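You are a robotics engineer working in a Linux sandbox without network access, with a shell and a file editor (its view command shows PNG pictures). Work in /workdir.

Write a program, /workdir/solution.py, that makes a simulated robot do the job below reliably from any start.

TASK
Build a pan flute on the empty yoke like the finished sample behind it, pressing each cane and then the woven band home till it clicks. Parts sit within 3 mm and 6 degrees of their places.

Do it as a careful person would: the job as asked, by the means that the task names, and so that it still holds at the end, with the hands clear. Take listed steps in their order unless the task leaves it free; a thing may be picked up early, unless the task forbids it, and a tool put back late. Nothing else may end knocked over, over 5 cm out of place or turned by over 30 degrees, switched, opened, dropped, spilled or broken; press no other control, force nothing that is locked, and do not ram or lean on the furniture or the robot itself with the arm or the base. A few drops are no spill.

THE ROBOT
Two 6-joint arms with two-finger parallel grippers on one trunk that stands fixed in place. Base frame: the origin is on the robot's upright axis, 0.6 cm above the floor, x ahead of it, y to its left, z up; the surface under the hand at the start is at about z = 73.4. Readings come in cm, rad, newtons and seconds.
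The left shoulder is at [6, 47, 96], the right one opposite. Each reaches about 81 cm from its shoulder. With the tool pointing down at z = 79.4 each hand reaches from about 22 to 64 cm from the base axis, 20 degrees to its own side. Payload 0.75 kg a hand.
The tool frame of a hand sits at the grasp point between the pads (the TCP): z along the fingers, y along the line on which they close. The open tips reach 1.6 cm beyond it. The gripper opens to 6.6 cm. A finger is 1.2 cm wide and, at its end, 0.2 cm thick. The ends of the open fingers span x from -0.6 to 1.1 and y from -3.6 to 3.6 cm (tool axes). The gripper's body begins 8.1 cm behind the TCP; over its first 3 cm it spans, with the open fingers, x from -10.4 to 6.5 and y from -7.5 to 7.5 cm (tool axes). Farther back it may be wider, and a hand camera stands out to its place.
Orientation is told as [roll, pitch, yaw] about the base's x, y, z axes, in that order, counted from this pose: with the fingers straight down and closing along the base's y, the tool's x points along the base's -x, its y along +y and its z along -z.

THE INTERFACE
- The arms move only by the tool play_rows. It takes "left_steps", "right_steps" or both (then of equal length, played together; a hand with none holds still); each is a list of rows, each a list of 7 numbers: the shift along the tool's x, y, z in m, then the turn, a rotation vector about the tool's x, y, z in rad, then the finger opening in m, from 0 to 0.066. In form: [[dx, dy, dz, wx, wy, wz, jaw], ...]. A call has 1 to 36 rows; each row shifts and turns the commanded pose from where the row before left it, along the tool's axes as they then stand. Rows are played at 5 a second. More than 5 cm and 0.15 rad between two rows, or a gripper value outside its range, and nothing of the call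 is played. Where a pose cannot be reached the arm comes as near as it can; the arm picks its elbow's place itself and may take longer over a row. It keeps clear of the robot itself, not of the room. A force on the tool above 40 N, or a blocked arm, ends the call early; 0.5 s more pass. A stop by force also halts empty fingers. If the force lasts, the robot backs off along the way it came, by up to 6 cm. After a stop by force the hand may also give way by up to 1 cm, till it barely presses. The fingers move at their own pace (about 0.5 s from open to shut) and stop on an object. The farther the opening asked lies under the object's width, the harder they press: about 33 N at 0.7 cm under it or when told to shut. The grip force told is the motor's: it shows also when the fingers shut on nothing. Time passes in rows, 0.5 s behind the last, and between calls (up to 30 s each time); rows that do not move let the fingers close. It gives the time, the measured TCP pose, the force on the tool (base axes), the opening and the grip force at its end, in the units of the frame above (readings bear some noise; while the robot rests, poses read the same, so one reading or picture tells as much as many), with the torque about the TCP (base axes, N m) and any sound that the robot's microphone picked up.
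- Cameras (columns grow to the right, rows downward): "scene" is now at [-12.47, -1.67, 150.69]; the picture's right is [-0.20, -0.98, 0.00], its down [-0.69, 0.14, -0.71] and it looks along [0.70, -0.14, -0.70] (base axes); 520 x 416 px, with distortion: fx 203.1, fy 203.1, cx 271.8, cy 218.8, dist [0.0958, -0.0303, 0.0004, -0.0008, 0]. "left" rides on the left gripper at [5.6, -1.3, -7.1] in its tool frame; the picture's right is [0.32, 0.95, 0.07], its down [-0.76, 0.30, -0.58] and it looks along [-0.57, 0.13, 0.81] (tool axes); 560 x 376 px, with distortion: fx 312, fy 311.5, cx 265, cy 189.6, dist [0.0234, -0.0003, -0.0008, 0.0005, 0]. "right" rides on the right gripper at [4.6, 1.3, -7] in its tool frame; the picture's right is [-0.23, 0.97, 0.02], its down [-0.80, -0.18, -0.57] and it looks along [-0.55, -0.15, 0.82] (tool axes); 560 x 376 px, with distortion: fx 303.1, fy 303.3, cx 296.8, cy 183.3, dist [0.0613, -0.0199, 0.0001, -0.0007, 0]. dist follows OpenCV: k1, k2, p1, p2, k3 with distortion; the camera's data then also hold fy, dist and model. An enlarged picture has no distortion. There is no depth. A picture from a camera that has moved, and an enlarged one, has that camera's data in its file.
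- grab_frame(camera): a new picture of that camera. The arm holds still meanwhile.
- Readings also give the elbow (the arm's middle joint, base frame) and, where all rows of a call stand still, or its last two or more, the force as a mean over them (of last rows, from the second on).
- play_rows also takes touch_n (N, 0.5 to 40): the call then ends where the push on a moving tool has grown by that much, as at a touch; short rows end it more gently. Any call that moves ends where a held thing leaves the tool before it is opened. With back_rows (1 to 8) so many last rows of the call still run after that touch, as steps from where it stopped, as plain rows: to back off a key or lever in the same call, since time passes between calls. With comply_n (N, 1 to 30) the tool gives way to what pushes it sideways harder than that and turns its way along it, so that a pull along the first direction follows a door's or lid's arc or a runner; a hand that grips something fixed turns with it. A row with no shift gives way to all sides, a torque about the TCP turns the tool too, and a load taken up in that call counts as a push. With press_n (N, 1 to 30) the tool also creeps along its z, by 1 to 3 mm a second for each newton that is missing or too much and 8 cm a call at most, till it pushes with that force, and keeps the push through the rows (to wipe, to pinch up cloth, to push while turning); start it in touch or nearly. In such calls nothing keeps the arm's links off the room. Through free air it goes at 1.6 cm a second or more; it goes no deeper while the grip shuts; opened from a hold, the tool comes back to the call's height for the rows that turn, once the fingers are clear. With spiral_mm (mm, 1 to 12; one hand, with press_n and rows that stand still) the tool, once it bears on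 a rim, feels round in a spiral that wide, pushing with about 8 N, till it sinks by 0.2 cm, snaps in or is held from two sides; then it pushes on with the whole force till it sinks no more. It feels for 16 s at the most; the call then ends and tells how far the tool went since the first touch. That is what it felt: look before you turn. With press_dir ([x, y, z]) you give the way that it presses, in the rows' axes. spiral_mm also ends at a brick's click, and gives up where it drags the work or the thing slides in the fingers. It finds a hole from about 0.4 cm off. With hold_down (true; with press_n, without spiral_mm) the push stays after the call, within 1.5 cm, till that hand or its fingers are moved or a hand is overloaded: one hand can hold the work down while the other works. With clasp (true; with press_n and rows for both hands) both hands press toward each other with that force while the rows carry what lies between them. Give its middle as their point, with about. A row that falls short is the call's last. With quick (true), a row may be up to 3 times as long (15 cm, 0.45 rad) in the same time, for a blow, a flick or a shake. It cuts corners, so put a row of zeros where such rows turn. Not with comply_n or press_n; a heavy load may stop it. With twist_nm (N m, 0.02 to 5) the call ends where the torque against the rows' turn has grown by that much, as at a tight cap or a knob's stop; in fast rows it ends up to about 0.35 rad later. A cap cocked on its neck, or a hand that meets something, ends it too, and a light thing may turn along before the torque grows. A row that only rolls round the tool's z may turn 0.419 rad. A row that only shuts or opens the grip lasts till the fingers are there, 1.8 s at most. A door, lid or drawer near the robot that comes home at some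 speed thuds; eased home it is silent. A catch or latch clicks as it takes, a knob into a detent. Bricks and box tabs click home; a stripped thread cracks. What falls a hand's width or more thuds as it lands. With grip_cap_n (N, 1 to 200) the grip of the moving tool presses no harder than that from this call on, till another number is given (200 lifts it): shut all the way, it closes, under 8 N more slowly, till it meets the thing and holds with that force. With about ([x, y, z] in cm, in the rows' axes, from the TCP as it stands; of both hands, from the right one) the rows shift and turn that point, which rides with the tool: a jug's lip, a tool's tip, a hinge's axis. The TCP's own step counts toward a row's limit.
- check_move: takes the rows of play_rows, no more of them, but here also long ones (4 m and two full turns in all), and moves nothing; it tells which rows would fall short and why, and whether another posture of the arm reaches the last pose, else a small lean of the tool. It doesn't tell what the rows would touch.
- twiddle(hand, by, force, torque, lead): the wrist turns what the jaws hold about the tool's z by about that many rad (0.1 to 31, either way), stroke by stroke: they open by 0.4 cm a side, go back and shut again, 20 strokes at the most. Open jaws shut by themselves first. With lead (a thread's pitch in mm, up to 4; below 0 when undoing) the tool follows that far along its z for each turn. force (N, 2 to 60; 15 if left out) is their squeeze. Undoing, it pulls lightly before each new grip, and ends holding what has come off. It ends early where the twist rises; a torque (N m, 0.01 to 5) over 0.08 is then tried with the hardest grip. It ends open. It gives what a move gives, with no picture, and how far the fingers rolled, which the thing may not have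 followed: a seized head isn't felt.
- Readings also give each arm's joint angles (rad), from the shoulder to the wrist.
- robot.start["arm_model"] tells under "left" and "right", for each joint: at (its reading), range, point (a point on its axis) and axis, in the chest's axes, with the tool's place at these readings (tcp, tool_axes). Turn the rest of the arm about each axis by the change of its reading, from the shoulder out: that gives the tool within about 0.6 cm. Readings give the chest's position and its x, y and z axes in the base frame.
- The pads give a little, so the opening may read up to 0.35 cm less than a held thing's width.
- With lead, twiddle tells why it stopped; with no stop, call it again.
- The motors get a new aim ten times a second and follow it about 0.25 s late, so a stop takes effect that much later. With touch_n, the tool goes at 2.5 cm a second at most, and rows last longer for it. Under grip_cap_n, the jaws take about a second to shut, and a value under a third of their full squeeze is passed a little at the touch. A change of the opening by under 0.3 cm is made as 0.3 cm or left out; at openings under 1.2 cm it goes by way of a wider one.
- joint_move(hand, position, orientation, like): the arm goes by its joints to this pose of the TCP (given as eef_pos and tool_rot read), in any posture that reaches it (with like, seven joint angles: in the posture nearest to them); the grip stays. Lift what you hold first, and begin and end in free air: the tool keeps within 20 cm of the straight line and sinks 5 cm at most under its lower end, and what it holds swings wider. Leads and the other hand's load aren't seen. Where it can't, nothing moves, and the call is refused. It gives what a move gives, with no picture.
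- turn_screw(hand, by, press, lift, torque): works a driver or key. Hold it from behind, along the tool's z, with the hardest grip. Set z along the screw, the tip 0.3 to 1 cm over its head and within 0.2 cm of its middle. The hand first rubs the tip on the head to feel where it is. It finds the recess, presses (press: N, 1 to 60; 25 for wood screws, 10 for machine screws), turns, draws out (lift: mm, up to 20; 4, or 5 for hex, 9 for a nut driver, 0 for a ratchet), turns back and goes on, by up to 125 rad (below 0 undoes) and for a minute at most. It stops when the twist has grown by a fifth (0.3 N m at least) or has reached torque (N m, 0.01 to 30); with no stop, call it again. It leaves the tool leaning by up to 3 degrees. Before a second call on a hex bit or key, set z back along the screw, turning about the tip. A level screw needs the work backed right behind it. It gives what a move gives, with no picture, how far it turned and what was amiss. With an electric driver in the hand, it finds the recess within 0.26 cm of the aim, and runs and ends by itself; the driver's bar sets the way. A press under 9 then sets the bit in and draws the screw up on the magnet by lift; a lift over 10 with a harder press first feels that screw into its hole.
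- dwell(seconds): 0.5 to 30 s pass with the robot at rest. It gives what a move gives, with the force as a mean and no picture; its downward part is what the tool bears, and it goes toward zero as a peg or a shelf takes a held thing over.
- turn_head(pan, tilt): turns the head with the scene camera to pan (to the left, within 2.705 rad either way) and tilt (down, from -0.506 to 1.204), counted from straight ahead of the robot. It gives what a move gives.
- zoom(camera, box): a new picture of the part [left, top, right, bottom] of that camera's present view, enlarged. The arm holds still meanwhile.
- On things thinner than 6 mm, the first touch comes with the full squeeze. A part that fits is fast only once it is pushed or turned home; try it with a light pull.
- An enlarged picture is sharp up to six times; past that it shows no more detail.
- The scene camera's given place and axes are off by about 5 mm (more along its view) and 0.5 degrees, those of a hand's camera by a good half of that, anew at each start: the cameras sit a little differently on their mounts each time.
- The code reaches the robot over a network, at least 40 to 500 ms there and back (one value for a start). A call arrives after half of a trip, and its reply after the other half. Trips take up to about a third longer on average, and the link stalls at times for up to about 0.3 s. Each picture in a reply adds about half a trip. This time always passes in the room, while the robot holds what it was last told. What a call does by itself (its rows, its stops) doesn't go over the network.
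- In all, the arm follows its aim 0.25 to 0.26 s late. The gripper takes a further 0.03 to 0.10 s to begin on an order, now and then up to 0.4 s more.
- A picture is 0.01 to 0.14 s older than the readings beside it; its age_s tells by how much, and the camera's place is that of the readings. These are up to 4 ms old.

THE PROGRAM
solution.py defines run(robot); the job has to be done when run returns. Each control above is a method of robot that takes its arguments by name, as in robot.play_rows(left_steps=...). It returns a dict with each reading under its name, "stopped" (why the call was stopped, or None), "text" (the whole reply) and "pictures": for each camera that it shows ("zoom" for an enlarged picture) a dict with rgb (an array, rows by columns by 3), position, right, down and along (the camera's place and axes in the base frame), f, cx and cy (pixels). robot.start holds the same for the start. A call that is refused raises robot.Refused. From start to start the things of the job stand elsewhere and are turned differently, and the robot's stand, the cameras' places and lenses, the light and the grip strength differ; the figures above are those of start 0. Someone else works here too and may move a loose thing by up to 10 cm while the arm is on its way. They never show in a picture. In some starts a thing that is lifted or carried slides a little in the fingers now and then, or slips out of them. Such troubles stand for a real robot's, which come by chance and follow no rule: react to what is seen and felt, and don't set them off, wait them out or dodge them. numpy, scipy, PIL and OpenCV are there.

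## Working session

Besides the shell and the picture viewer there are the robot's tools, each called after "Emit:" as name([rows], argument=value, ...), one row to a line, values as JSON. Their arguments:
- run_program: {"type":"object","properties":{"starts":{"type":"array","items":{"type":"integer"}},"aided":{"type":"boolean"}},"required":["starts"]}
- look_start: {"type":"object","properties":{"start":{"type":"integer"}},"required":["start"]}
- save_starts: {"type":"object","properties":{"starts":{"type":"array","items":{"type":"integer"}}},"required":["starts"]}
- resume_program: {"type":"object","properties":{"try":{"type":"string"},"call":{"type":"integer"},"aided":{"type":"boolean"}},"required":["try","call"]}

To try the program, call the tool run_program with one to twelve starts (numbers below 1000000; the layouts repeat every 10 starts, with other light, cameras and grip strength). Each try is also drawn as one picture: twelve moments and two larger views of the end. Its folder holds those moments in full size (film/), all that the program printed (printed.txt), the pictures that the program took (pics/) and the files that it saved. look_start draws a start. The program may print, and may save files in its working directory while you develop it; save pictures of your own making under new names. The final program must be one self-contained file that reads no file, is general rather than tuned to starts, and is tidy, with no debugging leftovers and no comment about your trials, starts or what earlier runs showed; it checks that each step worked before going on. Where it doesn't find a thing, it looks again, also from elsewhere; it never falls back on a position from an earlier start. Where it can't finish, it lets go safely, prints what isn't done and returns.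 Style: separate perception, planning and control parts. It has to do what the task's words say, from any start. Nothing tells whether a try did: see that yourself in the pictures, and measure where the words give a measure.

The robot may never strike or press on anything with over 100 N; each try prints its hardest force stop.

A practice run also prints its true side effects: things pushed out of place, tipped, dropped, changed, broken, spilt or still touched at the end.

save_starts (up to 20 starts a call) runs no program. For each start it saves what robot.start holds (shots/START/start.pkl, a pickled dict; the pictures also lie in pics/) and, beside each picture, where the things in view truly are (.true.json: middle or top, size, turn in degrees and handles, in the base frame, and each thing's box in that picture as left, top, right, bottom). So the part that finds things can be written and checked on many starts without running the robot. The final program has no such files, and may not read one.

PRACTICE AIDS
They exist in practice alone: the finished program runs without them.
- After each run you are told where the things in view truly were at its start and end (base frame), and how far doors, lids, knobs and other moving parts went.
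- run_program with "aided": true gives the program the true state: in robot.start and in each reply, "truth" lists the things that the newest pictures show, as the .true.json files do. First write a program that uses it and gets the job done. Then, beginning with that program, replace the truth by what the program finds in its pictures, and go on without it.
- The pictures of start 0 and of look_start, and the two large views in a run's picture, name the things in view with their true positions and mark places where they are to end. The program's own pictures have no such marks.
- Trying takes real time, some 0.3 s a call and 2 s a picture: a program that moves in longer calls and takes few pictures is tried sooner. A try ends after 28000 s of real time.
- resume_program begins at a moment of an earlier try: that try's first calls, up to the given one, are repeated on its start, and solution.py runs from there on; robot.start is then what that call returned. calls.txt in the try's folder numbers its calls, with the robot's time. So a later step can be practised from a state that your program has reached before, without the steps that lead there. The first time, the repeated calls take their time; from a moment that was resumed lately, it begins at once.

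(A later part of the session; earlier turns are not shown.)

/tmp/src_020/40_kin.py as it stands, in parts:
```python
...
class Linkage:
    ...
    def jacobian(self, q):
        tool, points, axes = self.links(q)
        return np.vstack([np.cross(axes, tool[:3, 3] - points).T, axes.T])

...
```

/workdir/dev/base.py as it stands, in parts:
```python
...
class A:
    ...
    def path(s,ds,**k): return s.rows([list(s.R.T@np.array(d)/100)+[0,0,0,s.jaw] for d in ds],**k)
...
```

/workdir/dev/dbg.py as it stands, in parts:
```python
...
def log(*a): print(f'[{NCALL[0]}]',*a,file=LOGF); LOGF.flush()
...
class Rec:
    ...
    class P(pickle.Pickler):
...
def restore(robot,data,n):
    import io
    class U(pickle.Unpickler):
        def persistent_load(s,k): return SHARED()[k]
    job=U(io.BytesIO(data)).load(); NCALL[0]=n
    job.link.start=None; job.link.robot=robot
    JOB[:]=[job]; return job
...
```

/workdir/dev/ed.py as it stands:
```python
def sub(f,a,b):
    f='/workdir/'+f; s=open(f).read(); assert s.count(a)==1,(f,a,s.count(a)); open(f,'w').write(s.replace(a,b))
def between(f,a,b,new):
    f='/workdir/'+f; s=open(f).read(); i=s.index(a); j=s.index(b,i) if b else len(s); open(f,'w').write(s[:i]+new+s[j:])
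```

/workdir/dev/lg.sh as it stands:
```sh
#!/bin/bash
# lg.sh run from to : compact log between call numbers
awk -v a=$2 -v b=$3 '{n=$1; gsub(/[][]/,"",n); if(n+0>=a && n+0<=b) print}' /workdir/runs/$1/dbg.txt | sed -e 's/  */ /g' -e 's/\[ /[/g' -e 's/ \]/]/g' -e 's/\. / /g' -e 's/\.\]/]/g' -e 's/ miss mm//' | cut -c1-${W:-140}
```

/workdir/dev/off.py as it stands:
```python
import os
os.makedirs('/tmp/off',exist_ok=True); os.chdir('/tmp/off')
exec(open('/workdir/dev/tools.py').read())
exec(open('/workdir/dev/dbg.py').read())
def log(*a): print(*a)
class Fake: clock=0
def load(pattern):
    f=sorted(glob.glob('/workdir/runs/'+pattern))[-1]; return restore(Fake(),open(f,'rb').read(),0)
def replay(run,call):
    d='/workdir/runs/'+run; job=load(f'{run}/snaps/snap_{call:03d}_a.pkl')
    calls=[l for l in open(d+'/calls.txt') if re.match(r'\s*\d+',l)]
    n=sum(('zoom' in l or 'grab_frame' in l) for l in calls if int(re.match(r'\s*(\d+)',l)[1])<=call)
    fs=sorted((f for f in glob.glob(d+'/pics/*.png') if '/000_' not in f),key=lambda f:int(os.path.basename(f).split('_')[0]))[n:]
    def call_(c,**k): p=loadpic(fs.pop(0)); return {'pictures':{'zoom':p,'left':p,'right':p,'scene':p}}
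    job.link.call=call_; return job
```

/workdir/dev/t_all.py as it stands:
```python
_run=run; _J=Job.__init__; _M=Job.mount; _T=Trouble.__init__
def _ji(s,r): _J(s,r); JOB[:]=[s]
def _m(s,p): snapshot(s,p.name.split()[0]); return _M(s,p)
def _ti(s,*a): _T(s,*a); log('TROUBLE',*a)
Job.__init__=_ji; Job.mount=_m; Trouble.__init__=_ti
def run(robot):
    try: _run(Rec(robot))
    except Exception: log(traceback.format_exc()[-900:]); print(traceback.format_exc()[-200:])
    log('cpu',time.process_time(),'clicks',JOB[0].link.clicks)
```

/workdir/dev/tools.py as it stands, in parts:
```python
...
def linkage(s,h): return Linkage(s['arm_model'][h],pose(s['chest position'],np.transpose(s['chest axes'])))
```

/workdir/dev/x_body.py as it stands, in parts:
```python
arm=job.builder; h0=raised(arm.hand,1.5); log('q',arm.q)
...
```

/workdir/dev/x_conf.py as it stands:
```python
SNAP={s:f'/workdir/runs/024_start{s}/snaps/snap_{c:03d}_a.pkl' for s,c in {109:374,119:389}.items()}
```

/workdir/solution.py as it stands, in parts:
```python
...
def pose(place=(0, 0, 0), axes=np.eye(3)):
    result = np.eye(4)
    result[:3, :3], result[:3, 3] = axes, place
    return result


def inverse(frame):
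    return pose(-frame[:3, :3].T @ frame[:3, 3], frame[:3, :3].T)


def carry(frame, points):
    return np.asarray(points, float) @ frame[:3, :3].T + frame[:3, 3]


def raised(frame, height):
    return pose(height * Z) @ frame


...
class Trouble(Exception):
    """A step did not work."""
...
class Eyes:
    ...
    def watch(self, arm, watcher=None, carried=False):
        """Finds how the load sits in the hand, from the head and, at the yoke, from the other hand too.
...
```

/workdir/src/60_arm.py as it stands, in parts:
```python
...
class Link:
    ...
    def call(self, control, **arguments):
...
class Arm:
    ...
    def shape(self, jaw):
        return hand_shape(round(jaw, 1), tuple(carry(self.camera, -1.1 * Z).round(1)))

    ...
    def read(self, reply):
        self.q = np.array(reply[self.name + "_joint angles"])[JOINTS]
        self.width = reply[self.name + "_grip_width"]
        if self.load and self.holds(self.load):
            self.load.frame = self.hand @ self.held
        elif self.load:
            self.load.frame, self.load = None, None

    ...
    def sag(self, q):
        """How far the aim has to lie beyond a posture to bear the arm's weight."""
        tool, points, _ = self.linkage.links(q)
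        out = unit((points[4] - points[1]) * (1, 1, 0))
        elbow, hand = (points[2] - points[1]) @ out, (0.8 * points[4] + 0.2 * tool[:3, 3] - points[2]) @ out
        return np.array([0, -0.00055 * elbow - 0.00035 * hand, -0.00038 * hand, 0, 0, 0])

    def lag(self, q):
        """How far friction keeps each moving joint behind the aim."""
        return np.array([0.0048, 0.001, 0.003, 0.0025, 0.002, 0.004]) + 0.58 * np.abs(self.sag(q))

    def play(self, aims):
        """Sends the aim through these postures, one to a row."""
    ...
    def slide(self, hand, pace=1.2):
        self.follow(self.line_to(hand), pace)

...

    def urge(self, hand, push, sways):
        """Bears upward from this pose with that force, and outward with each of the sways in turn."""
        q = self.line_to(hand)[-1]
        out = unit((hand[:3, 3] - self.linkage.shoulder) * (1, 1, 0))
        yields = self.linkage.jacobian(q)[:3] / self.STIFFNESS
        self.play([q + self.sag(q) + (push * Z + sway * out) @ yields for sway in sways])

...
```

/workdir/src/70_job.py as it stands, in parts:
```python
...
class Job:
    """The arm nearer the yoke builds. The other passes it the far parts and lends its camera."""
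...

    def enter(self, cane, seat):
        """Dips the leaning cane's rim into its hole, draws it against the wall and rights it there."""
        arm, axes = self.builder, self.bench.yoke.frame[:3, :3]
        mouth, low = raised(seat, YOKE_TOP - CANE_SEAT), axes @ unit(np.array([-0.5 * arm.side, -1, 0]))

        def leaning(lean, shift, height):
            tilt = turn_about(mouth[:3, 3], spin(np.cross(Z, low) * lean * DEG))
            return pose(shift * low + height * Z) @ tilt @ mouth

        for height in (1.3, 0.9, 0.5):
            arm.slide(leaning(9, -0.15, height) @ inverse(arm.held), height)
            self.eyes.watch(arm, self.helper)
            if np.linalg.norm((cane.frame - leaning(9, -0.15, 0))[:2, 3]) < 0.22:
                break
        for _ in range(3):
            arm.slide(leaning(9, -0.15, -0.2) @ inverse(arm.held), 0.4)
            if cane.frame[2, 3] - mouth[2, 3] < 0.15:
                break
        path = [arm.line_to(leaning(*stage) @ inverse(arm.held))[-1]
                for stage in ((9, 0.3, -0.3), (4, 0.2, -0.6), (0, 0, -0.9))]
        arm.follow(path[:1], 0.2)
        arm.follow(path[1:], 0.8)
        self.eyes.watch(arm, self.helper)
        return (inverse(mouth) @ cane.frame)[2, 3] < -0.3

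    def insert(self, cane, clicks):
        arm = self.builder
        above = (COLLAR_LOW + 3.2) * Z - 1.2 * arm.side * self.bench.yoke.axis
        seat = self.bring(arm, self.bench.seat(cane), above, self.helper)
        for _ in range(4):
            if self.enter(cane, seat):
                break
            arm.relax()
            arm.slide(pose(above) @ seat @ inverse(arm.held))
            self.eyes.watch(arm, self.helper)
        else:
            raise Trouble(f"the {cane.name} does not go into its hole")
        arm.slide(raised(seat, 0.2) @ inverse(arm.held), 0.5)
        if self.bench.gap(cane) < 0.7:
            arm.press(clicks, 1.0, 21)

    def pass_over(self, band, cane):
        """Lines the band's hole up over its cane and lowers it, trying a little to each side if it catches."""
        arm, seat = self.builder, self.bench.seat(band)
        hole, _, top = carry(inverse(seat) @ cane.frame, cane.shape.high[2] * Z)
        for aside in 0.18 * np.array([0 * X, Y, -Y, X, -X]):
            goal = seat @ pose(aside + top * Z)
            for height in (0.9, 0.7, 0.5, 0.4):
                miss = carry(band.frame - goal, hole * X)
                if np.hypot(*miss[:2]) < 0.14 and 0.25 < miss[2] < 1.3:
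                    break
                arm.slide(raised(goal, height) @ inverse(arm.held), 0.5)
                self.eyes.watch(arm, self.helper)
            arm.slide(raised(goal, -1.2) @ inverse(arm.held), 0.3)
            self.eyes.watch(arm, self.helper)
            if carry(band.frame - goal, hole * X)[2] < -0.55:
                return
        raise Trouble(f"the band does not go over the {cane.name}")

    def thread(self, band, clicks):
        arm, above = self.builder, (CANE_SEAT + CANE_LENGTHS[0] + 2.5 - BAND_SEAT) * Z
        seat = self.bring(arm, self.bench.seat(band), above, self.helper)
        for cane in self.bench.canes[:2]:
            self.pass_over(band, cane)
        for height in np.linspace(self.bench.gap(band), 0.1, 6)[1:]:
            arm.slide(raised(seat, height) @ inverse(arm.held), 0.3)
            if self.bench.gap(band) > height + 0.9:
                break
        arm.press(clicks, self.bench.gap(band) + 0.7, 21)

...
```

```bash
cd /workdir && dev/lg.sh 025_start109 0 999 | sed 's/deg \[[^]]*\]//' | cut -c1-100 | grep -v TEXT
```

```text
[374] q [0.49 0.8 0.83 0.72 1.07 -1.19]
[375] slide left [-1.06 0.36 -4.47]  F [1 -0 -3] w 2.88
[378] then [-1.1 0.4 -4.5] [-1.1 0.4 -4.5] [-1.1 0.4 -4.5]
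[379] slide left [-0.21 -0.15 0.71]  F [6 -4 2] w 2.88
[382] then [-0.2 -0.2 0.7] [-0.2 -0.2 0.7] [-0.2 -0.2 0.7]
[383] slide left [0.69 0.3 3.92]  F [-3 2 -4] w 2.88
[386] then [0.9 0.5 4] [0.9 0.5 4] [0.9 0.5 4]
[387] slide left [-0.54 0.05 -2.54]  F [-10 7 -2] w 2.88
[390] then [-0.5 0 -3.8] [-0.5 0 -3.8] [-0.5 0 -3.8]
[391] slide left [0.15 0.05 -4.41]  F [14 -8 0] w 2.88
[394] then [0.2 0.1 -4.4] [0.2 0.1 -4.4] [0.2 0.1 -4.4]
[395] slide left [-0.73 -0.18 0.13]  F [15 -7 0] w 2.88
[398] then [-1.1 -0.3 -0.4] [-1.1 -0.3 -0.4] [-1.1 -0.3 -0.4]
[399] slide left [0.63 0.12 -0.2]  F [1 0 2] w 2.88
[402] then [0.6 0.1 -0.2] [0.6 0.1 -0.2] [0.6 0.1 -0.2]
[403] slide left [0.66 0.92 -1.6]  F [-11 6 -3] w 2.88
[406] then [0.7 0.9 -1.6] [0.7 0.9 -1.6] [0.7 0.9 -1.6]
[407] slide left [0.43 0.18 1.65]  F [1 -1 3] w 2.88
[410] then [0.4 0.2 1.6] [0.4 0.2 1.6] [0.4 0.2 1.6]
[411] slide left [-0.84 -0.86 -0.13]  F [14 -8 -1] w 2.88
[414] then [-0.8 -0.9 -0.1] [-0.8 -0.9 -0.1] [-0.8 -0.9 -0.1]
[415] slide left [-0.98 -0.35 -5.25]  F [2 -0 0] w 2.88
[418] then [-1 -0.4 -5.2] [-1 -0.4 -5.2] [-1 -0.4 -5.2]
```

```bash
cd /workdir && cat > dev/po.sh <<'EOF'
#!/bin/bash
for d in /workdir/runs/$1*; do echo -n "${d: -3}: "; awk '/> pass_over/{f=1} /> release/{f=0} f' $d/dbg.txt | grep -E "WATCH|pass_over" | python3 -c "
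import sys,re,math
for l in sys.stdin:
    if 'pass_over' in l: print('|',end=' '); continue
    g=[list(map(float,x.split())) for x in re.findall(r'\[([^\]]*)\]',l)]
    p,t=g[1],g[2]; yaw=float(re.search('yaw (\S+)',l)[1])
    print('(%.1f,%.1f,%.0f t%.0f)'%(p[0],p[1]-1.11*yaw,p[2]+1.11*t[0]-121.3,t[0]),end=' ')
print()"; done
EOF
chmod +x dev/po.sh; dev/po.sh 024
```

```text
101: | (0.3,1.6,10 t-0) (0.0,0.2,8 t-0) (0.6,0.1,-15 t0) | (-0.3,0.2,-28 t-0) 
102: | (-0.5,1.1,6 t-0) (-0.9,-0.6,-13 t0) | (-0.5,0.6,-29 t0) 
103: | (1.2,0.7,6 t0) (0.1,0.2,-11 t0) | (0.4,0.1,-31 t-0) 
106: | (0.9,-0.8,3 t-0) (-0.2,0.8,-19 t-0) | (0.2,2.4,4 t0) (0.5,-0.7,-14 t0) (-0.4,-0.0,-31 t-0) 
107: | (-0.3,-0.1,7 t-0) (-0.4,-0.9,-13 t0) | (-0.4,0.6,-28 t0) 
109: | (0.4,-2.8,2 t1) (-0.4,-4.7,8 t-0) (1.1,4.2,5 t-0) (-1.3,1.2,2 t0) (0.5,0.1,-13 t-0) | (0.3,1.4,-30 t-0) 
115: | (-1.7,-2.6,5 t-0) (-0.3,0.5,8 t0) (-0.1,0.3,-14 t-0) | (0.4,0.6,-32 t-0) 
119: | (2.1,1.6,-1 t-0) (0.2,-1.1,11 t0) (-1.3,-0.0,-2 t3) (1.5,2.4,7 t-0) (1.0,2.6,3 t-0) (-0.9,1.4,-1 t3) (-1.7,-1.1,10 t-1) (1.0,-2.6,4 t-0) (0.4,-0.6,-14 t0) | (-0.3,-0.4,-30 t-0) <string>:6: SyntaxWarning: invalid escape sequence '\S'
<string>:6: SyntaxWarning: invalid escape sequence '\S'
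<string>:6: SyntaxWarning: invalid escape sequence '\S'
<string>:6: SyntaxWarning: invalid escape sequence '\S'
<string>:6: SyntaxWarning: invalid escape sequence '\S'
<string>:6: SyntaxWarning: invalid escape sequence '\S'
<string>:6: SyntaxWarning: invalid escape sequence '\S'
<string>:6: SyntaxWarning: invalid escape sequence '\S'
```

```bash
cd /workdir && sed -i "s/re.search('yaw/re.search(r'yaw/" dev/po.sh; awk '/> pass_over/{f=1} f' runs/024_start106/dbg.txt | grep -E "WATCH|pass_over|slide|urge|PRESS|TEXT|INSPECT|> [rp]" | sed -e 's/  */ /g' -e 's/\[ /[/g' -e 's/ \]/]/g' -e 's/ miss mm//' | cut -c1-105 | head -40
```

```text
[373] > pass_over band red cane t=679
[374] slide right [-1.24 -0.49 -5.43] deg [-0.19 0.87 -0.27] F [-7. -4. -1.] w 2.88
[376] WATCH mm [0.92 -1.1 124.62] tilt [-0.36 0.36] yaw -0.3 pinch [6.8 0. 1.3] f 169
[377] slide right [0.54 0.53 -4.2] deg [-0.18 0.14 -0.16] F [5. 3. -0.] w 2.88
[379] WATCH mm [-0.2 0.48 102.54] tilt [-0.22 0.07] yaw -0.3 pinch [6.7 0.1 1.5] f 172
[379] > pass_over band orange cane t=688
[380] slide right [1.77 -0.32 9.92] deg [0.33 -0.81 -0.] F [-0. -0. -3.] w 2.88
[382] WATCH mm [0.24 2.53 124.96] tilt [0.26 -0.82] yaw 0.1 pinch [6.7 0. 1.2] f 175
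[383] slide right [-1.07 -0.9 -2.21] deg [-0.02 0.03 0.09] F [1. 0. 2.] w 2.88
[385] WATCH mm [0.47 -0.54 107.6] tilt [0.13 0.08] yaw 0.1 pinch [6.8 -0. 1.3] f 178
[386] slide right [-0.05 0.25 -0.17] deg [-0.08 0.05 0.02] F [0. -0. 3.] w 2.88
[388] WATCH mm [-0.41 -0.16 90.76] tilt [-0.07 -0.2] yaw -0.1 pinch [6.8 -0. 1.3] f 181
[389] slide right [0.77 0.16 0.26] deg [0.04 -0.32 0.17] F [2. 0. 2.] w 2.88
[390] slide right [0.14 0.06 -0.05] deg [-0.12 0.25 -0.27] F [1. 1. 2.] w 2.88
[391] slide right [0.07 0.04 -0.61] deg [0.32 0.32 0.14] F [-3. -1. 2.] w 2.88
[392] slide right [0.27 -0.24 0.6] deg [-0.16 -0.24 0.08] F [-3. -2. 1.] w 2.88
[393] slide right [0.43 0.15 1.54] deg [0.04 -0.44 -0.18] F [2. 1. 3.] w 2.88
[394] urge -9 right [-0.23 -0.65 -2.51] deg [-0.17 0.01 -0.08] F [0. -0. 6.] w 2.88
[395] urge -13 right [-0.5 0.23 -0.33] deg [-0.2 -0.11 -0.02] F [5. 2. 12.] w 2.88
[396] urge -17 right [-0.7 0.47 0.29] deg [-0.22 0.09 0.17] F [-5. -3. 14.] w 2.88
[397] urge -21 right [-0.25 0.19 0.46] deg [-0.27 -0.11 0.14] F [-3. -1. 18.] w 2.88
[397] PRESS calls 4 moved [-0.25 0.19 -2.09]
[398] > release right t=719
[400] slide right [-0.51 0.44 0.15] deg [0.14 -0.33 0.11] F [12. 5. -3.] w 3.69
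[400] > post_helper t=722
[402] INSPECT band True [0.31 1.08 0.51] tilt [-0.14 -1.33] f 183 clicks 7 [([56.8, -8.6, 79.6], 0, [78.8
[402] > push_home band t=722
[406] slide right [0.39 0.64 -0.64] deg [0.36 -0.1 -0.23] F [-10. -5. 2.] w 3.69
[407] slide right [1.83 0.43 1.91] deg [0.06 -0.39 -0.07] F [-9. -4. 3.] w 2.08
[408] urge -9 right [-0.22 0.72 -0.77] deg [-0.08 -0.2 0.02] F [5. 3. 8.] w 2.11
[409] urge -13 right [-0.66 0.26 -0.91] deg [-0.23 -0.15 0.06] F [-4. -2. 12.] w 2.11
[410] urge -17 right [-0.05 -0.23 0.32] deg [-0.1 0.08 -0.06] F [4. 2. 17.] w 2.11
[411] urge -21 right [-0.25 -0.23 -0.] deg [-0.1 0.08 0.02] F [-3. -1. 19.] w 2.11
[412] TEXT heard: snap
[412] urge -25 right [0.28 -0.28 -0.54] deg [-0.09 0. -0.2] F [-3. -0. 22.] w 2.11
[412] PRESS calls 5 moved [0.28 -0.28 -1.9]
[414] slide right [0.87 -0.66 0.04] deg [0.07 -0.06 -0.25] F [11. 6. -2.] w 3.56
[414] > post_helper t=745
[416] INSPECT band True [-0.08 0.8 -0.53] tilt [-0.12 -1.45] f 187 clicks 8 [([56.7, -8.6, 79.5], 0, [78.
[416] > park t=745
```

```bash
cd /workdir && cat > /tmp/c.py <<'EOF'
exec(open('/workdir/dev/off.py').read())
for d in sorted(glob.glob('/workdir/runs/024*')):
    txt=open(d+'/dbg.txt').read()
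    D={'left':[],'right':[]}
    for m in re.finditer(r'\[(\d+)\] +slide (\w+)',txt):
        f=d+f'/snaps/snap_{int(m[1]):03d}_a.pkl'
        if not os.path.exists(f): continue
        job=restore(Fake(),open(f,'rb').read(),0); a=[a for a in job.arms if a.name==m[2]][0]
        D[a.name].append((a.aim-a.q-a.sag(a.q),a.lag(a.q)*a.drag))
    n=job.builder.name; E,L=map(np.array,zip(*D[n])); S=[];R=[];B=[]
    for j in range(6):
        A=np.c_[L[:,j],np.ones(len(L))]; w=np.ones(len(L))
        for _ in range(5):
            c=np.linalg.lstsq(A*w[:,None],E[:,j]*w,rcond=None)[0]; r=E[:,j]-A@c; s=1.5*np.median(abs(r)); w=1/np.sqrt(1+(r/(2*s))**2)
        S.append(c[0]);B.append(1000*c[1]);R.append(1000*s)
    print(d[-3:],n[0],len(E),'scale',np.round(S,2),'bias',np.round(B),'sd',np.round(R,1))
EOF
python3 /tmp/c.py
```

```text
101 r 80 scale [0.86 1.01 0.86 1.15 1.13 1.08] bias [0. 2. 1. 0. 3. 0.] sd [1.6 2.5 4.2 6.  3.1 5.1]
102 r 87 scale [1.22 0.96 0.94 1.17 1.35 1.4 ] bias [ 1. -4.  5.  4.  2. -1.] sd [1.2 5.2 5.7 6.4 3.6 6.1]
103 r 95 scale [1.21 1.11 0.74 0.43 0.78 0.95] bias [  2.   6. -11.   3.   3.   5.] sd [1.4 3.2 6.4 7.1 4.8 4.9]
106 r 92 scale [0.93 1.01 0.69 1.01 0.54 1.07] bias [-3.  0.  1.  6.  5. -1.] sd [1.2 4.1 5.1 4.1 4.3 5.3]
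107 r 85 scale [1.12 1.04 0.78 1.1  0.57 1.24] bias [-1.  0.  2.  3.  1. -1.] sd [0.9 2.5 4.2 5.6 3.1 4.3]
109 l 84 scale [1.2  1.04 0.88 0.12 1.12 1.22] bias [ 1.  0. -1.  5.  2.  1.] sd [1.7 2.4 5.  6.7 4.  6.3]
115 r 93 scale [0.86 1.   0.66 0.56 0.71 0.97] bias [-1.  0. -3.  1.  5.  2.] sd [1.5 3.  4.6 4.6 3.6 6.9]
119 r 92 scale [1.03 1.04 0.86 0.62 1.09 1.13] bias [-1.  2. -1.  4.  3. -1.] sd [1.8 2.9 5.8 5.2 4.7 5.7]
```

```bash
cd /workdir && cat > /tmp/c.py <<'EOF'
exec(open('/workdir/dev/off.py').read())
ALL=[]
for d in sorted(glob.glob('/workdir/runs/02[34]*')):
    txt=open(d+'/dbg.txt').read(); D=[]
    fs=sorted(glob.glob(d+'/snaps/*_a.pkl')); urges={int(x) for x in re.findall(r'\[(\d+)\] +urge',txt)}
    for m in re.finditer(r'\[(\d+)\] +slide (\w+)',txt):
        c=int(m[1]); f=d+f'/snaps/snap_{c:03d}_a.pkl'
        if f not in fs or f'[{c+2}]    WATCH' not in txt or f'[{c-1}]    WATCH' not in txt: continue
        r=[]
        for g in (fs[fs.index(f)-1],f):
            job=restore(Fake(),open(g,'rb').read(),0); a=[a for a in job.arms if a.name==m[2]][0]
            r.append(np.array([a.aim-a.q-a.sag(a.q),a.lag(a.q)*a.drag,a.q]))
        D.append(r[1]-r[0]); ALL.append((r[1]-r[0],r[0],a.linkage.jacobian(a.q)[:3]))
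E,L,Q=np.array([x[0] for x in ALL]).transpose(1,0,2); J=np.array([x[2] for x in ALL]); P=np.array([x[1][0]-x[1][1] for x in ALL])
print(len(E))
def rep(tag,R): m=10*np.einsum('nij,nj->ni',J,R); print(tag,'joint',1000*R.std(0),'xyz rms',np.sqrt((m**2).mean(0)),'p95',np.percentile(abs(m),95,axis=0))
rep('now',E-L)
s=(E*L).sum(0)/(L*L).sum(0); print(s); rep('scaled',E-L*s)
R=[]
for j in range(6):
    A=np.c_[L[:,j],P[:,j],Q[:,j],np.ones(len(L))]; c=np.linalg.lstsq(A,E[:,j],rcond=None)[0]; print(j,c); R.append(E[:,j]-A@c)
rep('full',np.array(R).T)
EOF
python3 /tmp/c.py
```

```text
427
now joint [2.21 4.49 6.72 5.79 5.12 7.09] xyz rms [1.16 1.14 2.77] p95 [2.35 2.36 4.93]
[0.94 1.03 0.95 0.75 1.09 1.29]
scaled joint [2.18 4.46 6.67 5.73 5.11 6.95] xyz rms [1.14 1.13 2.7 ] p95 [2.21 2.31 4.96]
0 [ 0.99 -0.46 -0.01  0.  ]
1 [ 1.04 -0.56 -0.03  0.  ]
2 [ 0.93 -0.49  0.01 -0.  ]
3 [ 0.86 -0.65  0.01  0.  ]
4 [ 1.11 -0.67  0.    0.  ]
5 [ 1.04 -0.69  0.01  0.  ]
full joint [1.83 3.63 5.6  4.69 4.14 5.31] xyz rms [0.9  0.93 2.14] p95 [1.77 1.94 3.96]
```

```bash
cd /workdir && python3 - <<'EOF'
import sys; sys.path.insert(0,'dev')
from ed import *
sub('src/60_arm.py','''    def urge(self''','''    def steady(self):
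        """Waits till the joints have stopped creeping."""
        for _ in range(3):
            before = self.q
            self.play([self.aim])
            if np.abs(self.q - before).max() < 0.002:
                break

    def urge(self''')
sub('src/70_job.py','''    def enter(self''','''    def guide(self, frame, pace):
        """Slides the builder's load to that pose, and looks where it has got to."""
        self.builder.slide(frame @ inverse(self.builder.held), pace)
        self.builder.steady()
        self.eyes.watch(self.builder, self.helper)

    def enter(self''')
sub('src/70_job.py','''            arm.slide(leaning(9, -0.15, height) @ inverse(arm.held), height)
            self.eyes.watch(arm, self.helper)
''','''            self.guide(leaning(9, -0.15, height), height)
''')
sub('src/70_job.py','''            arm.slide(pose(above) @ seat @ inverse(arm.held))
            self.eyes.watch(arm, self.helper)
''','''            self.guide(pose(above) @ seat, 1.2)
''')
between('src/70_job.py','    def pass_over','    def thread','''    def pass_over(self, band, cane):
        """Lines the band's hole up over its cane and lowers it, trying a little to each side if it catches."""
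        seat = self.bench.seat(band)
        hole, _, top = carry(inverse(seat) @ cane.frame, cane.shape.high[2] * Z)
        for aside in 0.1 * np.array([0 * X, 0 * X, Y, -Y, X, -X]):
            goal = seat @ pose(aside + top * Z)
            for height in (1.1, 0.9, 0.8, 0.7, 0.7):
                miss = carry(band.frame - goal, hole * X)
                if np.hypot(*miss[:2]) < 0.13 and miss[2] < 1.5:
                    break
                self.guide(raised(goal, height), 0.5)
            self.guide(raised(goal, -1.1), 0.3)
            if carry(band.frame - goal, hole * X)[2] < -0.5:
                return
        raise Trouble(f"the band does not go over the {cane.name}")

''')
EOF
cat > dev/t_drop.py <<'EOF'
# fault injection for testing the recovery: opens the jaws in the middle of one carry
_S=int(os.getcwd().split('start')[-1].split('_')[0]); _g={}; exec(open('/workdir/dev/drop_conf.py').read(),_g)
_WHAT,_WATCHED,_SHARE=_g['DROP'][_S]; _DONE=[]
_B=Job.bring
def _bring(s,arm,goal,shift,watcher=None):
    if not _DONE and arm.load.name.startswith(_WHAT) and bool(watcher)==_WATCHED:
        _DONE.append(arm.load); play=arm.play
        def p(aims):
            del arm.play; k=max(1,int(len(aims)*_SHARE))
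            play(aims[:k]); log('DROP',arm.load.name,arm.load.middle)
            s.link.call('play_rows',**{arm.name+'_steps':[[0]*6+[(arm.width+1)/100]]*3})
            play(aims[k-1:])
        arm.play=p
    return _B(s,arm,goal,shift,watcher)
Job.bring=_bring
_M2=Job.mount
def _m2(s,p):
    if _DONE and _DONE[0] in s.bench.seated and _g.get('STOP'): raise RuntimeError('recovered')
    return _M2(s,p)
Job.mount=_m2
EOF
cat > dev/drop_conf.py <<'EOF'
DROP={0:('red',False,0.5),1:('red',True,0.5),2:('orange',True,1.0),3:('red',True,0.1),4:('orange',True,0.7),5:('purple',True,0.5),6:('red',True,0.4),8:('red',True,0.9)}
STOP=True
EOF
cat src/*.py dev/dbg.py dev/t_all.py dev/t_drop.py > solution.py
```

```text
(no output)
```

Emit:
run_program(starts=[0,1,2,3,4,5,6,8], aided=true)

```text
start 0: the program ran to its end; ended at 710 s after 356 calls; force stops 0; side effects: none; picture: runs/026_start0/film.png
truly, at the start (base frame, cm): red-banded cane middle [52.4, 9.4, 82.2], turned -91.0 degrees; orange-banded cane middle [52.5, 19.8, 81.3], turned -91.0 degrees; yellow-banded cane middle [52.0, -36.8, 80.5], turned -91.0 degrees; green-banded cane middle [51.9, -42.0, 80.1], turned -91.0 degrees; teal-banded cane middle [52.5, 14.6, 79.4], turned -91.0 degrees; blue-banded cane middle [51.9, -47.2, 78.8], turned -91.0 degrees; purple-banded cane middle [52.4, 4.2, 78.3], turned -91.0 degrees; woven band middle [34.4, -28.9, 74.2], turned 87.0 degrees; flute yoke middle [51.2, -15.0, 78.1], turned -91.0 degrees
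truly, at the end (base frame, cm): red-banded cane middle [51.2, -8.7, 82.6], turned -62.0 degrees; orange-banded cane middle [51.2, -11.1, 81.7], turned 15.0 degrees; yellow-banded cane middle [51.2, -13.3, 80.9], turned 73.0 degrees; green-banded cane middle [51.2, -15.5, 80.5], turned 74.0 degrees; teal-banded cane middle [51.2, -17.7, 79.8], turned -108.0 degrees; blue-banded cane middle [51.2, -19.7, 79.2], turned 102.0 degrees; purple-banded cane middle [51.1, -21.7, 78.7], turned -20.0 degrees; woven band middle [51.2, -15.1, 79.6], turned -90.0 degrees; flute yoke middle [51.2, -15.1, 78.1], turned -90.0 degrees
The pan flute is built.

start 1: the program ran to its end; ended at 403 s after 282 calls; force stops 0; side effects: none; picture: runs/026_start1/film.png
truly, at the start (base frame, cm): red-banded cane middle [54.2, -40.6, 82.3], turned -89.0 degrees; orange-banded cane middle [53.0, 10.8, 81.4], turned -89.0 degrees; yellow-banded cane middle [52.7, 21.2, 80.6], turned -89.0 degrees; green-banded cane middle [54.1, -35.4, 80.2], turned -89.0 degrees; teal-banded cane middle [53.1, 5.6, 79.5], turned -89.0 degrees; blue-banded cane middle [52.9, 16.0, 78.9], turned -89.0 degrees; purple-banded cane middle [54.3, -45.8, 78.4], turned -89.0 degrees; woven band middle [41.9, -25.1, 74.3], turned -70.0 degrees; flute yoke middle [52.6, -13.6, 78.2], turned -89.0 degrees
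truly, at the end (base frame, cm): red-banded cane middle [48.5, -35.4, 76.4], turned -165.0 degrees; orange-banded cane middle [53.0, 10.8, 81.4], turned -89.0 degrees; yellow-banded cane middle [52.7, 21.2, 80.6], turned -89.0 degrees; green-banded cane middle [54.1, -35.4, 80.2], turned -89.0 degrees; teal-banded cane middle [53.1, 5.6, 79.5], turned -89.0 degrees; blue-banded cane middle [52.9, 16.0, 78.9], turned -89.0 degrees; purple-banded cane middle [54.3, -45.8, 78.4], turned -89.0 degrees; woven band middle [41.9, -25.1, 74.3], turned -70.0 degrees
Trying again, as the red cane slipped out.
Trying again, as the red cane is not where it was.
Trying again, as the red cane is not where it was.
Trying again, as the red cane is not where it was.
Trying again, as the red cane is not where it was.
Trying again, as the red cane is not where it was.
Giving up, as the red cane is not where it was.
Not pressed home: red cane, orange cane, yellow cane, green cane, teal cane, blue cane, purple cane, band.

start 2: the program ran to its end; ended at 277 s after 194 calls; force stops 0; side effects: none; picture: runs/026_start2/film.png
truly, at the start (base frame, cm): red-banded cane middle [53.9, 7.0, 82.2], turned -88.0 degrees; orange-banded cane middle [55.8, -44.3, 81.3], turned -88.0 degrees; yellow-banded cane middle [53.5, 17.4, 80.5], turned -88.0 degrees; green-banded cane middle [54.1, 1.8, 80.1], turned -88.0 degrees; teal-banded cane middle [55.6, -39.1, 79.5], turned -88.0 degrees; blue-banded cane middle [56.0, -49.5, 78.9], turned -88.0 degrees; purple-banded cane middle [53.7, 12.2, 78.3], turned -88.0 degrees; woven band middle [35.0, -27.3, 74.3], turned -77.0 degrees; flute yoke middle [53.8, -17.4, 78.2], turned -88.0 degrees
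truly, at the end (base frame, cm): red-banded cane middle [53.5, -11.0, 82.6], turned 157.0 degrees; orange-banded cane middle [53.6, -13.5, 85.3], turned -81.0 degrees; yellow-banded cane middle [53.5, 17.4, 80.5], turned -88.0 degrees; green-banded cane middle [54.1, 1.8, 80.1], turned -88.0 degrees; teal-banded cane middle [55.6, -39.1, 79.5], turned -88.0 degrees; blue-banded cane middle [56.0, -49.5, 78.9], turned -88.0 degrees; purple-banded cane middle [53.7, 12.2, 78.3], turned -88.0 degrees; woven band middle [35.0, -27.3, 74.3], turned -77.0 degrees; flute yoke middle [53.8, -17.3, 78.2], turned -88.0 degrees
Trying again, as the orange cane slipped out.
Trying again, as there is no clear way for the right arm.
Trying again, as there is no clear way for the right arm.
Trying again, as there is no clear way for the right arm.
Trying again, as there is no clear way for the right arm.
Trying again, as there is no clear way for the right arm.
Giving up, as there is no clear way for the right arm.
Not pressed home: orange cane, yellow cane, green cane, teal cane, blue cane, purple cane, band.

start 3: the program ran to its end; ended at 896 s after 385 calls; force stops 0; side effects: none; picture: runs/026_start3/film.png
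truly, at the start (base frame, cm): red-banded cane middle [54.1, -19.5, 82.7], turned -90.0 degrees; orange-banded cane middle [53.8, 26.7, 81.8], turned -90.0 degrees; yellow-banded cane middle [53.8, 37.1, 81.0], turned -90.0 degrees; green-banded cane middle [54.1, -24.7, 80.6], turned -90.0 degrees; teal-banded cane middle [53.9, 21.5, 79.9], turned -90.0 degrees; blue-banded cane middle [53.8, 31.9, 79.3], turned -90.0 degrees; purple-banded cane middle [54.1, -29.9, 78.8], turned -90.0 degrees; woven band middle [42.4, -23.7, 74.7], turned -90.0 degrees; flute yoke middle [53.0, 2.3, 78.6], turned -90.0 degrees
truly, at the end (base frame, cm): red-banded cane middle [52.9, 8.7, 83.1], turned 86.0 degrees; orange-banded cane middle [52.9, 6.3, 82.2], turned -76.0 degrees; yellow-banded cane middle [52.9, 4.0, 81.4], turned -75.0 degrees; green-banded cane middle [52.9, 1.8, 81.0], turned -51.0 degrees; teal-banded cane middle [53.0, -0.3, 80.3], turned 148.0 degrees; blue-banded cane middle [53.0, -2.3, 79.7], turned -169.0 degrees; purple-banded cane middle [53.0, -4.3, 79.2], turned -40.0 degrees; woven band middle [42.4, -23.7, 74.7], turned -90.0 degrees; flute yoke middle [52.9, 2.3, 78.6], turned -90.0 degrees; finished sample flute middle [82.0, 2.4, 92.1], turned -90.0 degrees
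Trying again, as the red cane slipped out.
 _DONE[0] in s.bench.seated and _g.get('STOP'): raise RuntimeError('recovered')
                                                                ^^^^^^^^^^^^^^^^^^^^^^^^^^^^^^^
RuntimeError: recovered

start 4: the program ran to its end; ended at 840 s after 279 calls; force stops 0; side effects: none; picture: runs/026_start4/film.png
truly, at the start (base frame, cm): red-banded cane middle [56.6, -26.5, 82.9], turned -89.0 degrees; orange-banded cane middle [55.8, 24.8, 82.0], turned -89.0 degrees; yellow-banded cane middle [56.7, -31.7, 81.2], turned -89.0 degrees; green-banded cane middle [55.9, 14.5, 80.8], turned -89.0 degrees; teal-banded cane middle [55.9, 19.6, 80.1], turned -89.0 degrees; blue-banded cane middle [56.7, -36.9, 79.5], turned -89.0 degrees; purple-banded cane middle [55.7, 30.0, 79.0], turned -89.0 degrees; woven band middle [45.6, -17.7, 74.9], turned -53.0 degrees; comb frame middle [57.6, 98.8, 79.9], turned -89.0 degrees; foundation frame middle [57.5, 103.8, 79.9], turned -89.0 degrees; crown board middle [39.8, 106.0, 75.3], turned -89.0 degrees; comb frame middle [57.5, 108.8, 79.9], turned -89.0 degrees
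truly, at the end (base frame, cm): red-banded cane middle [55.2, 1.6, 83.3], turned 16.0 degrees; orange-banded cane middle [55.2, -0.7, 82.4], turned 158.0 degrees; yellow-banded cane middle [56.7, -31.7, 81.2], turned -89.0 degrees; green-banded cane middle [55.9, 14.5, 80.8], turned -89.0 degrees; teal-banded cane middle [55.9, 19.6, 80.1], turned -89.0 degrees; blue-banded cane middle [56.7, -36.9, 79.5], turned -89.0 degrees; purple-banded cane middle [55.7, 30.0, 79.0], turned -89.0 degrees; woven band middle [45.6, -17.7, 74.9], turned -53.0 degrees; flute yoke middle [55.3, -4.7, 78.8], turned -89.0 degrees; finished sample flute middle [84.2, -4.3, 92.3], turned -89.0 degrees
Trying again, as the orange cane slipped out.
Trying again, as the orange cane is not where it was.
 _DONE[0] in s.bench.seated and _g.get('STOP'): raise RuntimeError('recovered')
                                                                ^^^^^^^^^^^^^^^^^^^^^^^^^^^^^^^
RuntimeError: recovered

start 5: the program ran to its end; ended at 310 s after 159 calls; force stops 0; side effects: none; picture: runs/026_start5/film.png
truly, at the start (base frame, cm): red-banded cane middle [56.6, 25.1, 81.8], turned -90.0 degrees; orange-banded cane middle [56.5, 35.5, 80.9], turned -90.0 degrees; yellow-banded cane middle [56.5, 30.3, 80.1], turned -90.0 degrees; green-banded cane middle [56.5, 40.7, 79.7], turned -90.0 degrees; teal-banded cane middle [56.7, -21.1, 79.0], turned -90.0 degrees; blue-banded cane middle [56.7, -15.9, 78.4], turned -90.0 degrees; purple-banded cane middle [56.7, -26.3, 77.9], turned -90.0 degrees; woven band middle [34.3, -8.1, 73.8], turned -131.0 degrees; flute yoke middle [55.6, 5.9, 77.7], turned -90.0 degrees
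truly, at the end (base frame, cm): red-banded cane middle [56.6, 25.1, 81.8], turned -90.0 degrees; orange-banded cane middle [56.5, 35.5, 80.9], turned -90.0 degrees; yellow-banded cane middle [56.5, 30.3, 80.1], turned -90.0 degrees; green-banded cane middle [56.5, 40.7, 79.7], turned -90.0 degrees; blue-banded cane middle [56.7, -15.9, 78.4], turned -90.0 degrees; purple-banded cane middle [55.6, -0.7, 78.3], turned 155.0 degrees; woven band middle [34.3, -8.1, 73.8], turned -131.0 degrees; flute yoke middle [55.6, 5.9, 77.7], turned -90.0 degrees; finished sample flute middle [84.6, 6.0, 91.2], turned -90.0 degrees
Trying again, as the purple cane slipped out.
Trying again, as the purple cane is not where it was.
 _DONE[0] in s.bench.seated and _g.get('STOP'): raise RuntimeError('recovered')
                                                                ^^^^^^^^^^^^^^^^^^^^^^^^^^^^^^^
RuntimeError: recovered

start 6: the program ran to its end; ended at 250 s after 129 calls; force stops 0; side effects: none; picture: runs/026_start6/film.png
truly, at the start (base frame, cm): red-banded cane middle [57.1, 15.9, 83.1], turned -88.0 degrees; orange-banded cane middle [58.6, -35.5, 82.2], turned -88.0 degrees; yellow-banded cane middle [56.9, 21.1, 81.4], turned -88.0 degrees; green-banded cane middle [58.4, -30.3, 81.0], turned -88.0 degrees; teal-banded cane middle [57.2, 10.7, 80.4], turned -88.0 degrees; blue-banded cane middle [56.8, 26.1, 79.8], turned -86.0 degrees; purple-banded cane middle [58.7, -40.7, 79.2], turned -88.0 degrees; woven band middle [49.7, -28.7, 75.2], turned -102.0 degrees; flute yoke middle [56.8, -8.5, 79.1], turned -88.0 degrees; crown board middle [39.9, 102.0, 75.6], turned -88.0 degrees
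truly, at the end (base frame, cm): red-banded cane middle [56.6, -2.1, 83.5], turned -44.0 degrees; orange-banded cane middle [58.6, -35.5, 82.2], turned -88.0 degrees; yellow-banded cane middle [56.9, 21.1, 81.4], turned -88.0 degrees; green-banded cane middle [58.4, -30.3, 81.0], turned -88.0 degrees; teal-banded cane middle [57.2, 10.7, 80.4], turned -88.0 degrees; blue-banded cane middle [56.8, 26.1, 79.8], turned -86.0 degrees; purple-banded cane middle [58.7, -40.7, 79.2], turned -88.0 degrees; woven band middle [49.7, -28.7, 75.2], turned -102.0 degrees; flute yoke middle [56.7, -8.5, 79.1], turned -88.0 degrees; finished sample flute middle [85.8, -7.7, 92.5], turned -88.0 degrees
Trying again, as the red cane slipped out.
 _DONE[0] in s.bench.seated and _g.get('STOP'): raise RuntimeError('recovered')
                                                                ^^^^^^^^^^^^^^^^^^^^^^^^^^^^^^^
RuntimeError: recovered

start 8: the program ran to its end; ended at 142 s after 73 calls; force stops 0; side effects: none; picture: runs/026_start8/film.png
truly, at the start (base frame, cm): red-banded cane middle [57.0, -29.5, 82.3], turned -85.0 degrees; orange-banded cane middle [51.4, 32.1, 81.4], turned -85.0 degrees; yellow-banded cane middle [51.9, 26.9, 80.6], turned -85.0 degrees; green-banded cane middle [56.6, -24.3, 80.2], turned -85.0 degrees; teal-banded cane middle [52.4, 21.7, 79.5], turned -85.0 degrees; blue-banded cane middle [57.5, -34.7, 78.9], turned -85.0 degrees; purple-banded cane middle [52.9, 16.5, 78.4], turned -85.0 degrees; woven band middle [41.5, -13.3, 74.3], turned -110.0 degrees; flute yoke middle [53.6, -2.7, 78.2], turned -85.0 degrees
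truly, at the end (base frame, cm): red-banded cane middle [53.0, 3.6, 82.7], turned -95.0 degrees; orange-banded cane middle [51.4, 32.1, 81.4], turned -85.0 degrees; yellow-banded cane middle [51.9, 26.9, 80.6], turned -85.0 degrees; green-banded cane middle [56.6, -24.3, 80.2], turned -85.0 degrees; teal-banded cane middle [52.4, 21.7, 79.5], turned -85.0 degrees; blue-banded cane middle [57.5, -34.7, 78.9], turned -85.0 degrees; purple-banded cane middle [52.9, 16.5, 78.4], turned -85.0 degrees; woven band middle [41.5, -13.3, 74.3], turned -110.0 degrees; flute yoke middle [53.6, -2.7, 78.2], turned -85.0 degrees; finished sample flute middle [82.5, -0.1, 91.7], turned -85.0 degrees
 _DONE[0] in s.bench.seated and _g.get('STOP'): raise RuntimeError('recovered')
                                                                ^^^^^^^^^^^^^^^^^^^^^^^^^^^^^^^
RuntimeError: recovered
```

```bash
cd /workdir && for r in 1 2; do awk '/DROP/{f=1} f' runs/026_start$r/dbg.txt | grep -v -E "find_again|TEXT The|> travel" | head -$([ $r = 1 ] && echo 24 || echo 22) | sed -e 's/  */ /g' -e 's/\[ /[/g' -e 's/ \]/]/g' -e 's/ miss mm//' | cut -c1-125; echo; done; for r in 4 5; do grep -B3 "TROUBLE.*not where" runs/026_start$r/dbg.txt | sed -e 's/  */ /g' | cut -c1-125; done
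```

```text
[42] DROP red cane [55.86 -29.44 95.34]
[43] TEXT heard: thud
[44] TROUBLE the red cane slipped out
[44] > recover t=97
[44] > park t=97
[45] > release left t=98
[46] grip left 7.45 -> 6.6 0.0
[47] > release right t=101
[48] grip right 0.85 -> 0.81 0.1
[59] SNAP red
[59] > mount red cane t=111
[67] fit 20 find_on_yoke red cane 1 sup [0.13] [314] step [-0. -0.02 -0.95] [0.13 -1.7 0.]
[69] fit 21 find_hand 11 sup [0.76] [1203] step [-0.13 -0.03 -0.] [-0.02 0.1 -0.13]
[77] fit 22 find_on_yoke red cane 1 sup [0.] [6] step [0. 0. 0.] [0. 0. 0.]
[79] fit 23 find_hand 11 sup [0.72] [2781] step [0.06 0.16 -0.01] [0.14 0.17 0.23]
[87] fit 24 find_on_yoke red cane 1 sup [0.26] [298] step [-0.01 -0.01 -1.11] [0.68 0.9 -0.]
[89] fit 25 find_hand 11 sup [0.73] [2864] step [0.02 0.03 0.17] [-0.05 -0.05 -0.29]
[97] fit 26 find_on_yoke red cane 1 sup [0.29] [381] step [0.08 0.01 3.01] [-0.98 0.43 -0.]
[99] fit 27 find_hand 11 sup [0.82] [1526] step [-0.07 -0.07 -0.18] [-0.26 0.02 0.24]
[107] fit 28 find_on_yoke red cane 1 sup [0.34] [100] step [0.05 -0.06 0.52] [2.17 2.02 0.]
[109] fit 29 find_hand 11 sup [0.82] [1074] step [-0.05 0.18 0.15] [0.07 0.08 -0.4]
[117] fit 30 find_on_yoke red cane 1 sup [0.] [0] step [0. 0. 0.] [0. 0. 0.]
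[119] fit 31 find_hand 11 sup [0.8] [1497] step [-0.01 -0.04 0.08] [0.36 0.16 0.27]
[127] fit 32 find_on_yoke red cane 1 sup [0.] [0] step [0. 0. 0.] [0. 0. 0.]

[91] DROP orange cane [53.32 -14.28 87.85]
[93] TROUBLE the orange cane slipped out
[93] > recover t=179
[93] > park t=179
[94] > release left t=180
[95] grip left 7.44 -> 6.59 0.1
[96] > release right t=182
[97] grip right 0.85 -> 0.81 0.1
[107] SNAP orange
[107] > mount orange cane t=195
[111] > fetch orange cane t=195
[111] transfer right orange cane 0.37 at [0. 0. 10.5] lean 60 az -8 q [0.86 0.82 1.37 -1.41 0.83 1.91]
[111] > pick right orange cane t=195
[111] TROUBLE there is no clear way for the right arm
[111] > recover t=195
[111] > park t=195
[112] > release left t=200
[113] grip left 7.44 -> 6.59 0.1
[114] > release right t=202
[115] grip right 4.66 -> 4.7 0.2
[126] SNAP orange
[126] > mount orange cane t=207

[202] > travel left t=709
[204] fit 49 find_hand 11 sup [0.66] [1575] step [0.06 0.04 0.07] [ 0.3 0.04 -0.01]
[204] fit 50 sight orange cane 1 sup [0.48] [157] step [ 1. 0.2 -0.76] [ 0.43 -0.05 -0. ]
[204] TROUBLE the orange cane is not where it was
[99] > travel left t=211
[101] fit 30 find_hand 11 sup [0.8] [929] step [ 0.05 -0.05 0.2 ] [-0.59 -0.48 -0.18]
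[101] fit 31 sight purple cane 1 sup [0.38] [243] step [-0.09 -0.13 -0.22] [ 0.08 -0.13 0.87]
[101] TROUBLE the purple cane is not where it was
```

```bash
cd /workdir && grep -E "sight|TROUBLE|transfer" runs/026_start1/dbg.txt | sed -n 4,12p | sed -e 's/  */ /g' | cut -c1-125; ls runs/026_start1/film | tail -4; cat dev/mont.py | head -12; n=$(grep sight runs/026_start1/dbg.txt | sed -n 2p | awk '{print $3}'); python3 dev/mont.py /tmp/o.png 2 0.55 runs/026_start1/f$(printf %04d $n)_0.jpg runs/026_start4/f0050_0.jpg runs/026_start5/f0031_0.jpg $(ls runs/026_start2/f*_0.jpg | sed -n '$p')
```

```text
[165] transfer right red cane 0.47 at [-0. -0. 10.5] lean 60 az 41 q [ 1.05 1.06 0.87 -0.99 0.35 1.14]
[168] fit 41 sight red cane 1 sup [0.38] [189] step [ 0.61 0.59 -0.01] [0.16 0.39 0.01]
[168] TROUBLE the red cane is not where it was
[200] transfer right red cane 0.26 at [-0.29 0.05 10.55] lean 14 az 65 q [0.13 0.54 1.93 0.4 0.58 2.6 ]
[200] transfer right red cane 0.84 at [-0. -0. 7.8] lean 60 az -19 q [ 1.25 0.86 1.4 -1.15 1.26 2.2 ]
[200] transfer left red cane none
[200] transfer right red cane 0.26 at [-0.29 0.05 10.55] lean 14 az 65 q [0.13 0.54 1.93 0.4 0.58 2.6 ]
[200] transfer right red cane 0.85 at [0. 0. 7.8] lean 60 az 11 q [ 1.25 0.82 1.48 -1.46 0.88 2.14]
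[200] transfer left red cane none
08_232s.png
09_281s.png
10_353s.png
11_403s.png
import sys,numpy as np
from PIL import Image, ImageDraw
def mont(ims,out,cols=3,scale=1.0,labels=None):
    ims=[Image.open(i).convert('RGB') if isinstance(i,str) else Image.fromarray(i) for i in ims]
    ims=[i.resize((int(i.width*scale),int(i.height*scale)),Image.LANCZOS) if scale!=1 else i for i in ims]
    w=max(i.width for i in ims);h=max(i.height for i in ims);rows=(len(ims)+cols-1)//cols
    M=Image.new('RGB',(w*cols,h*rows))
    for k,i in enumerate(ims):
        if labels: ImageDraw.Draw(i).text((3,3),str(labels[k]),fill=(255,255,0))
        M.paste(i,(k%cols*w,k//cols*h))
    M.save(out)
if __name__=='__main__':
```

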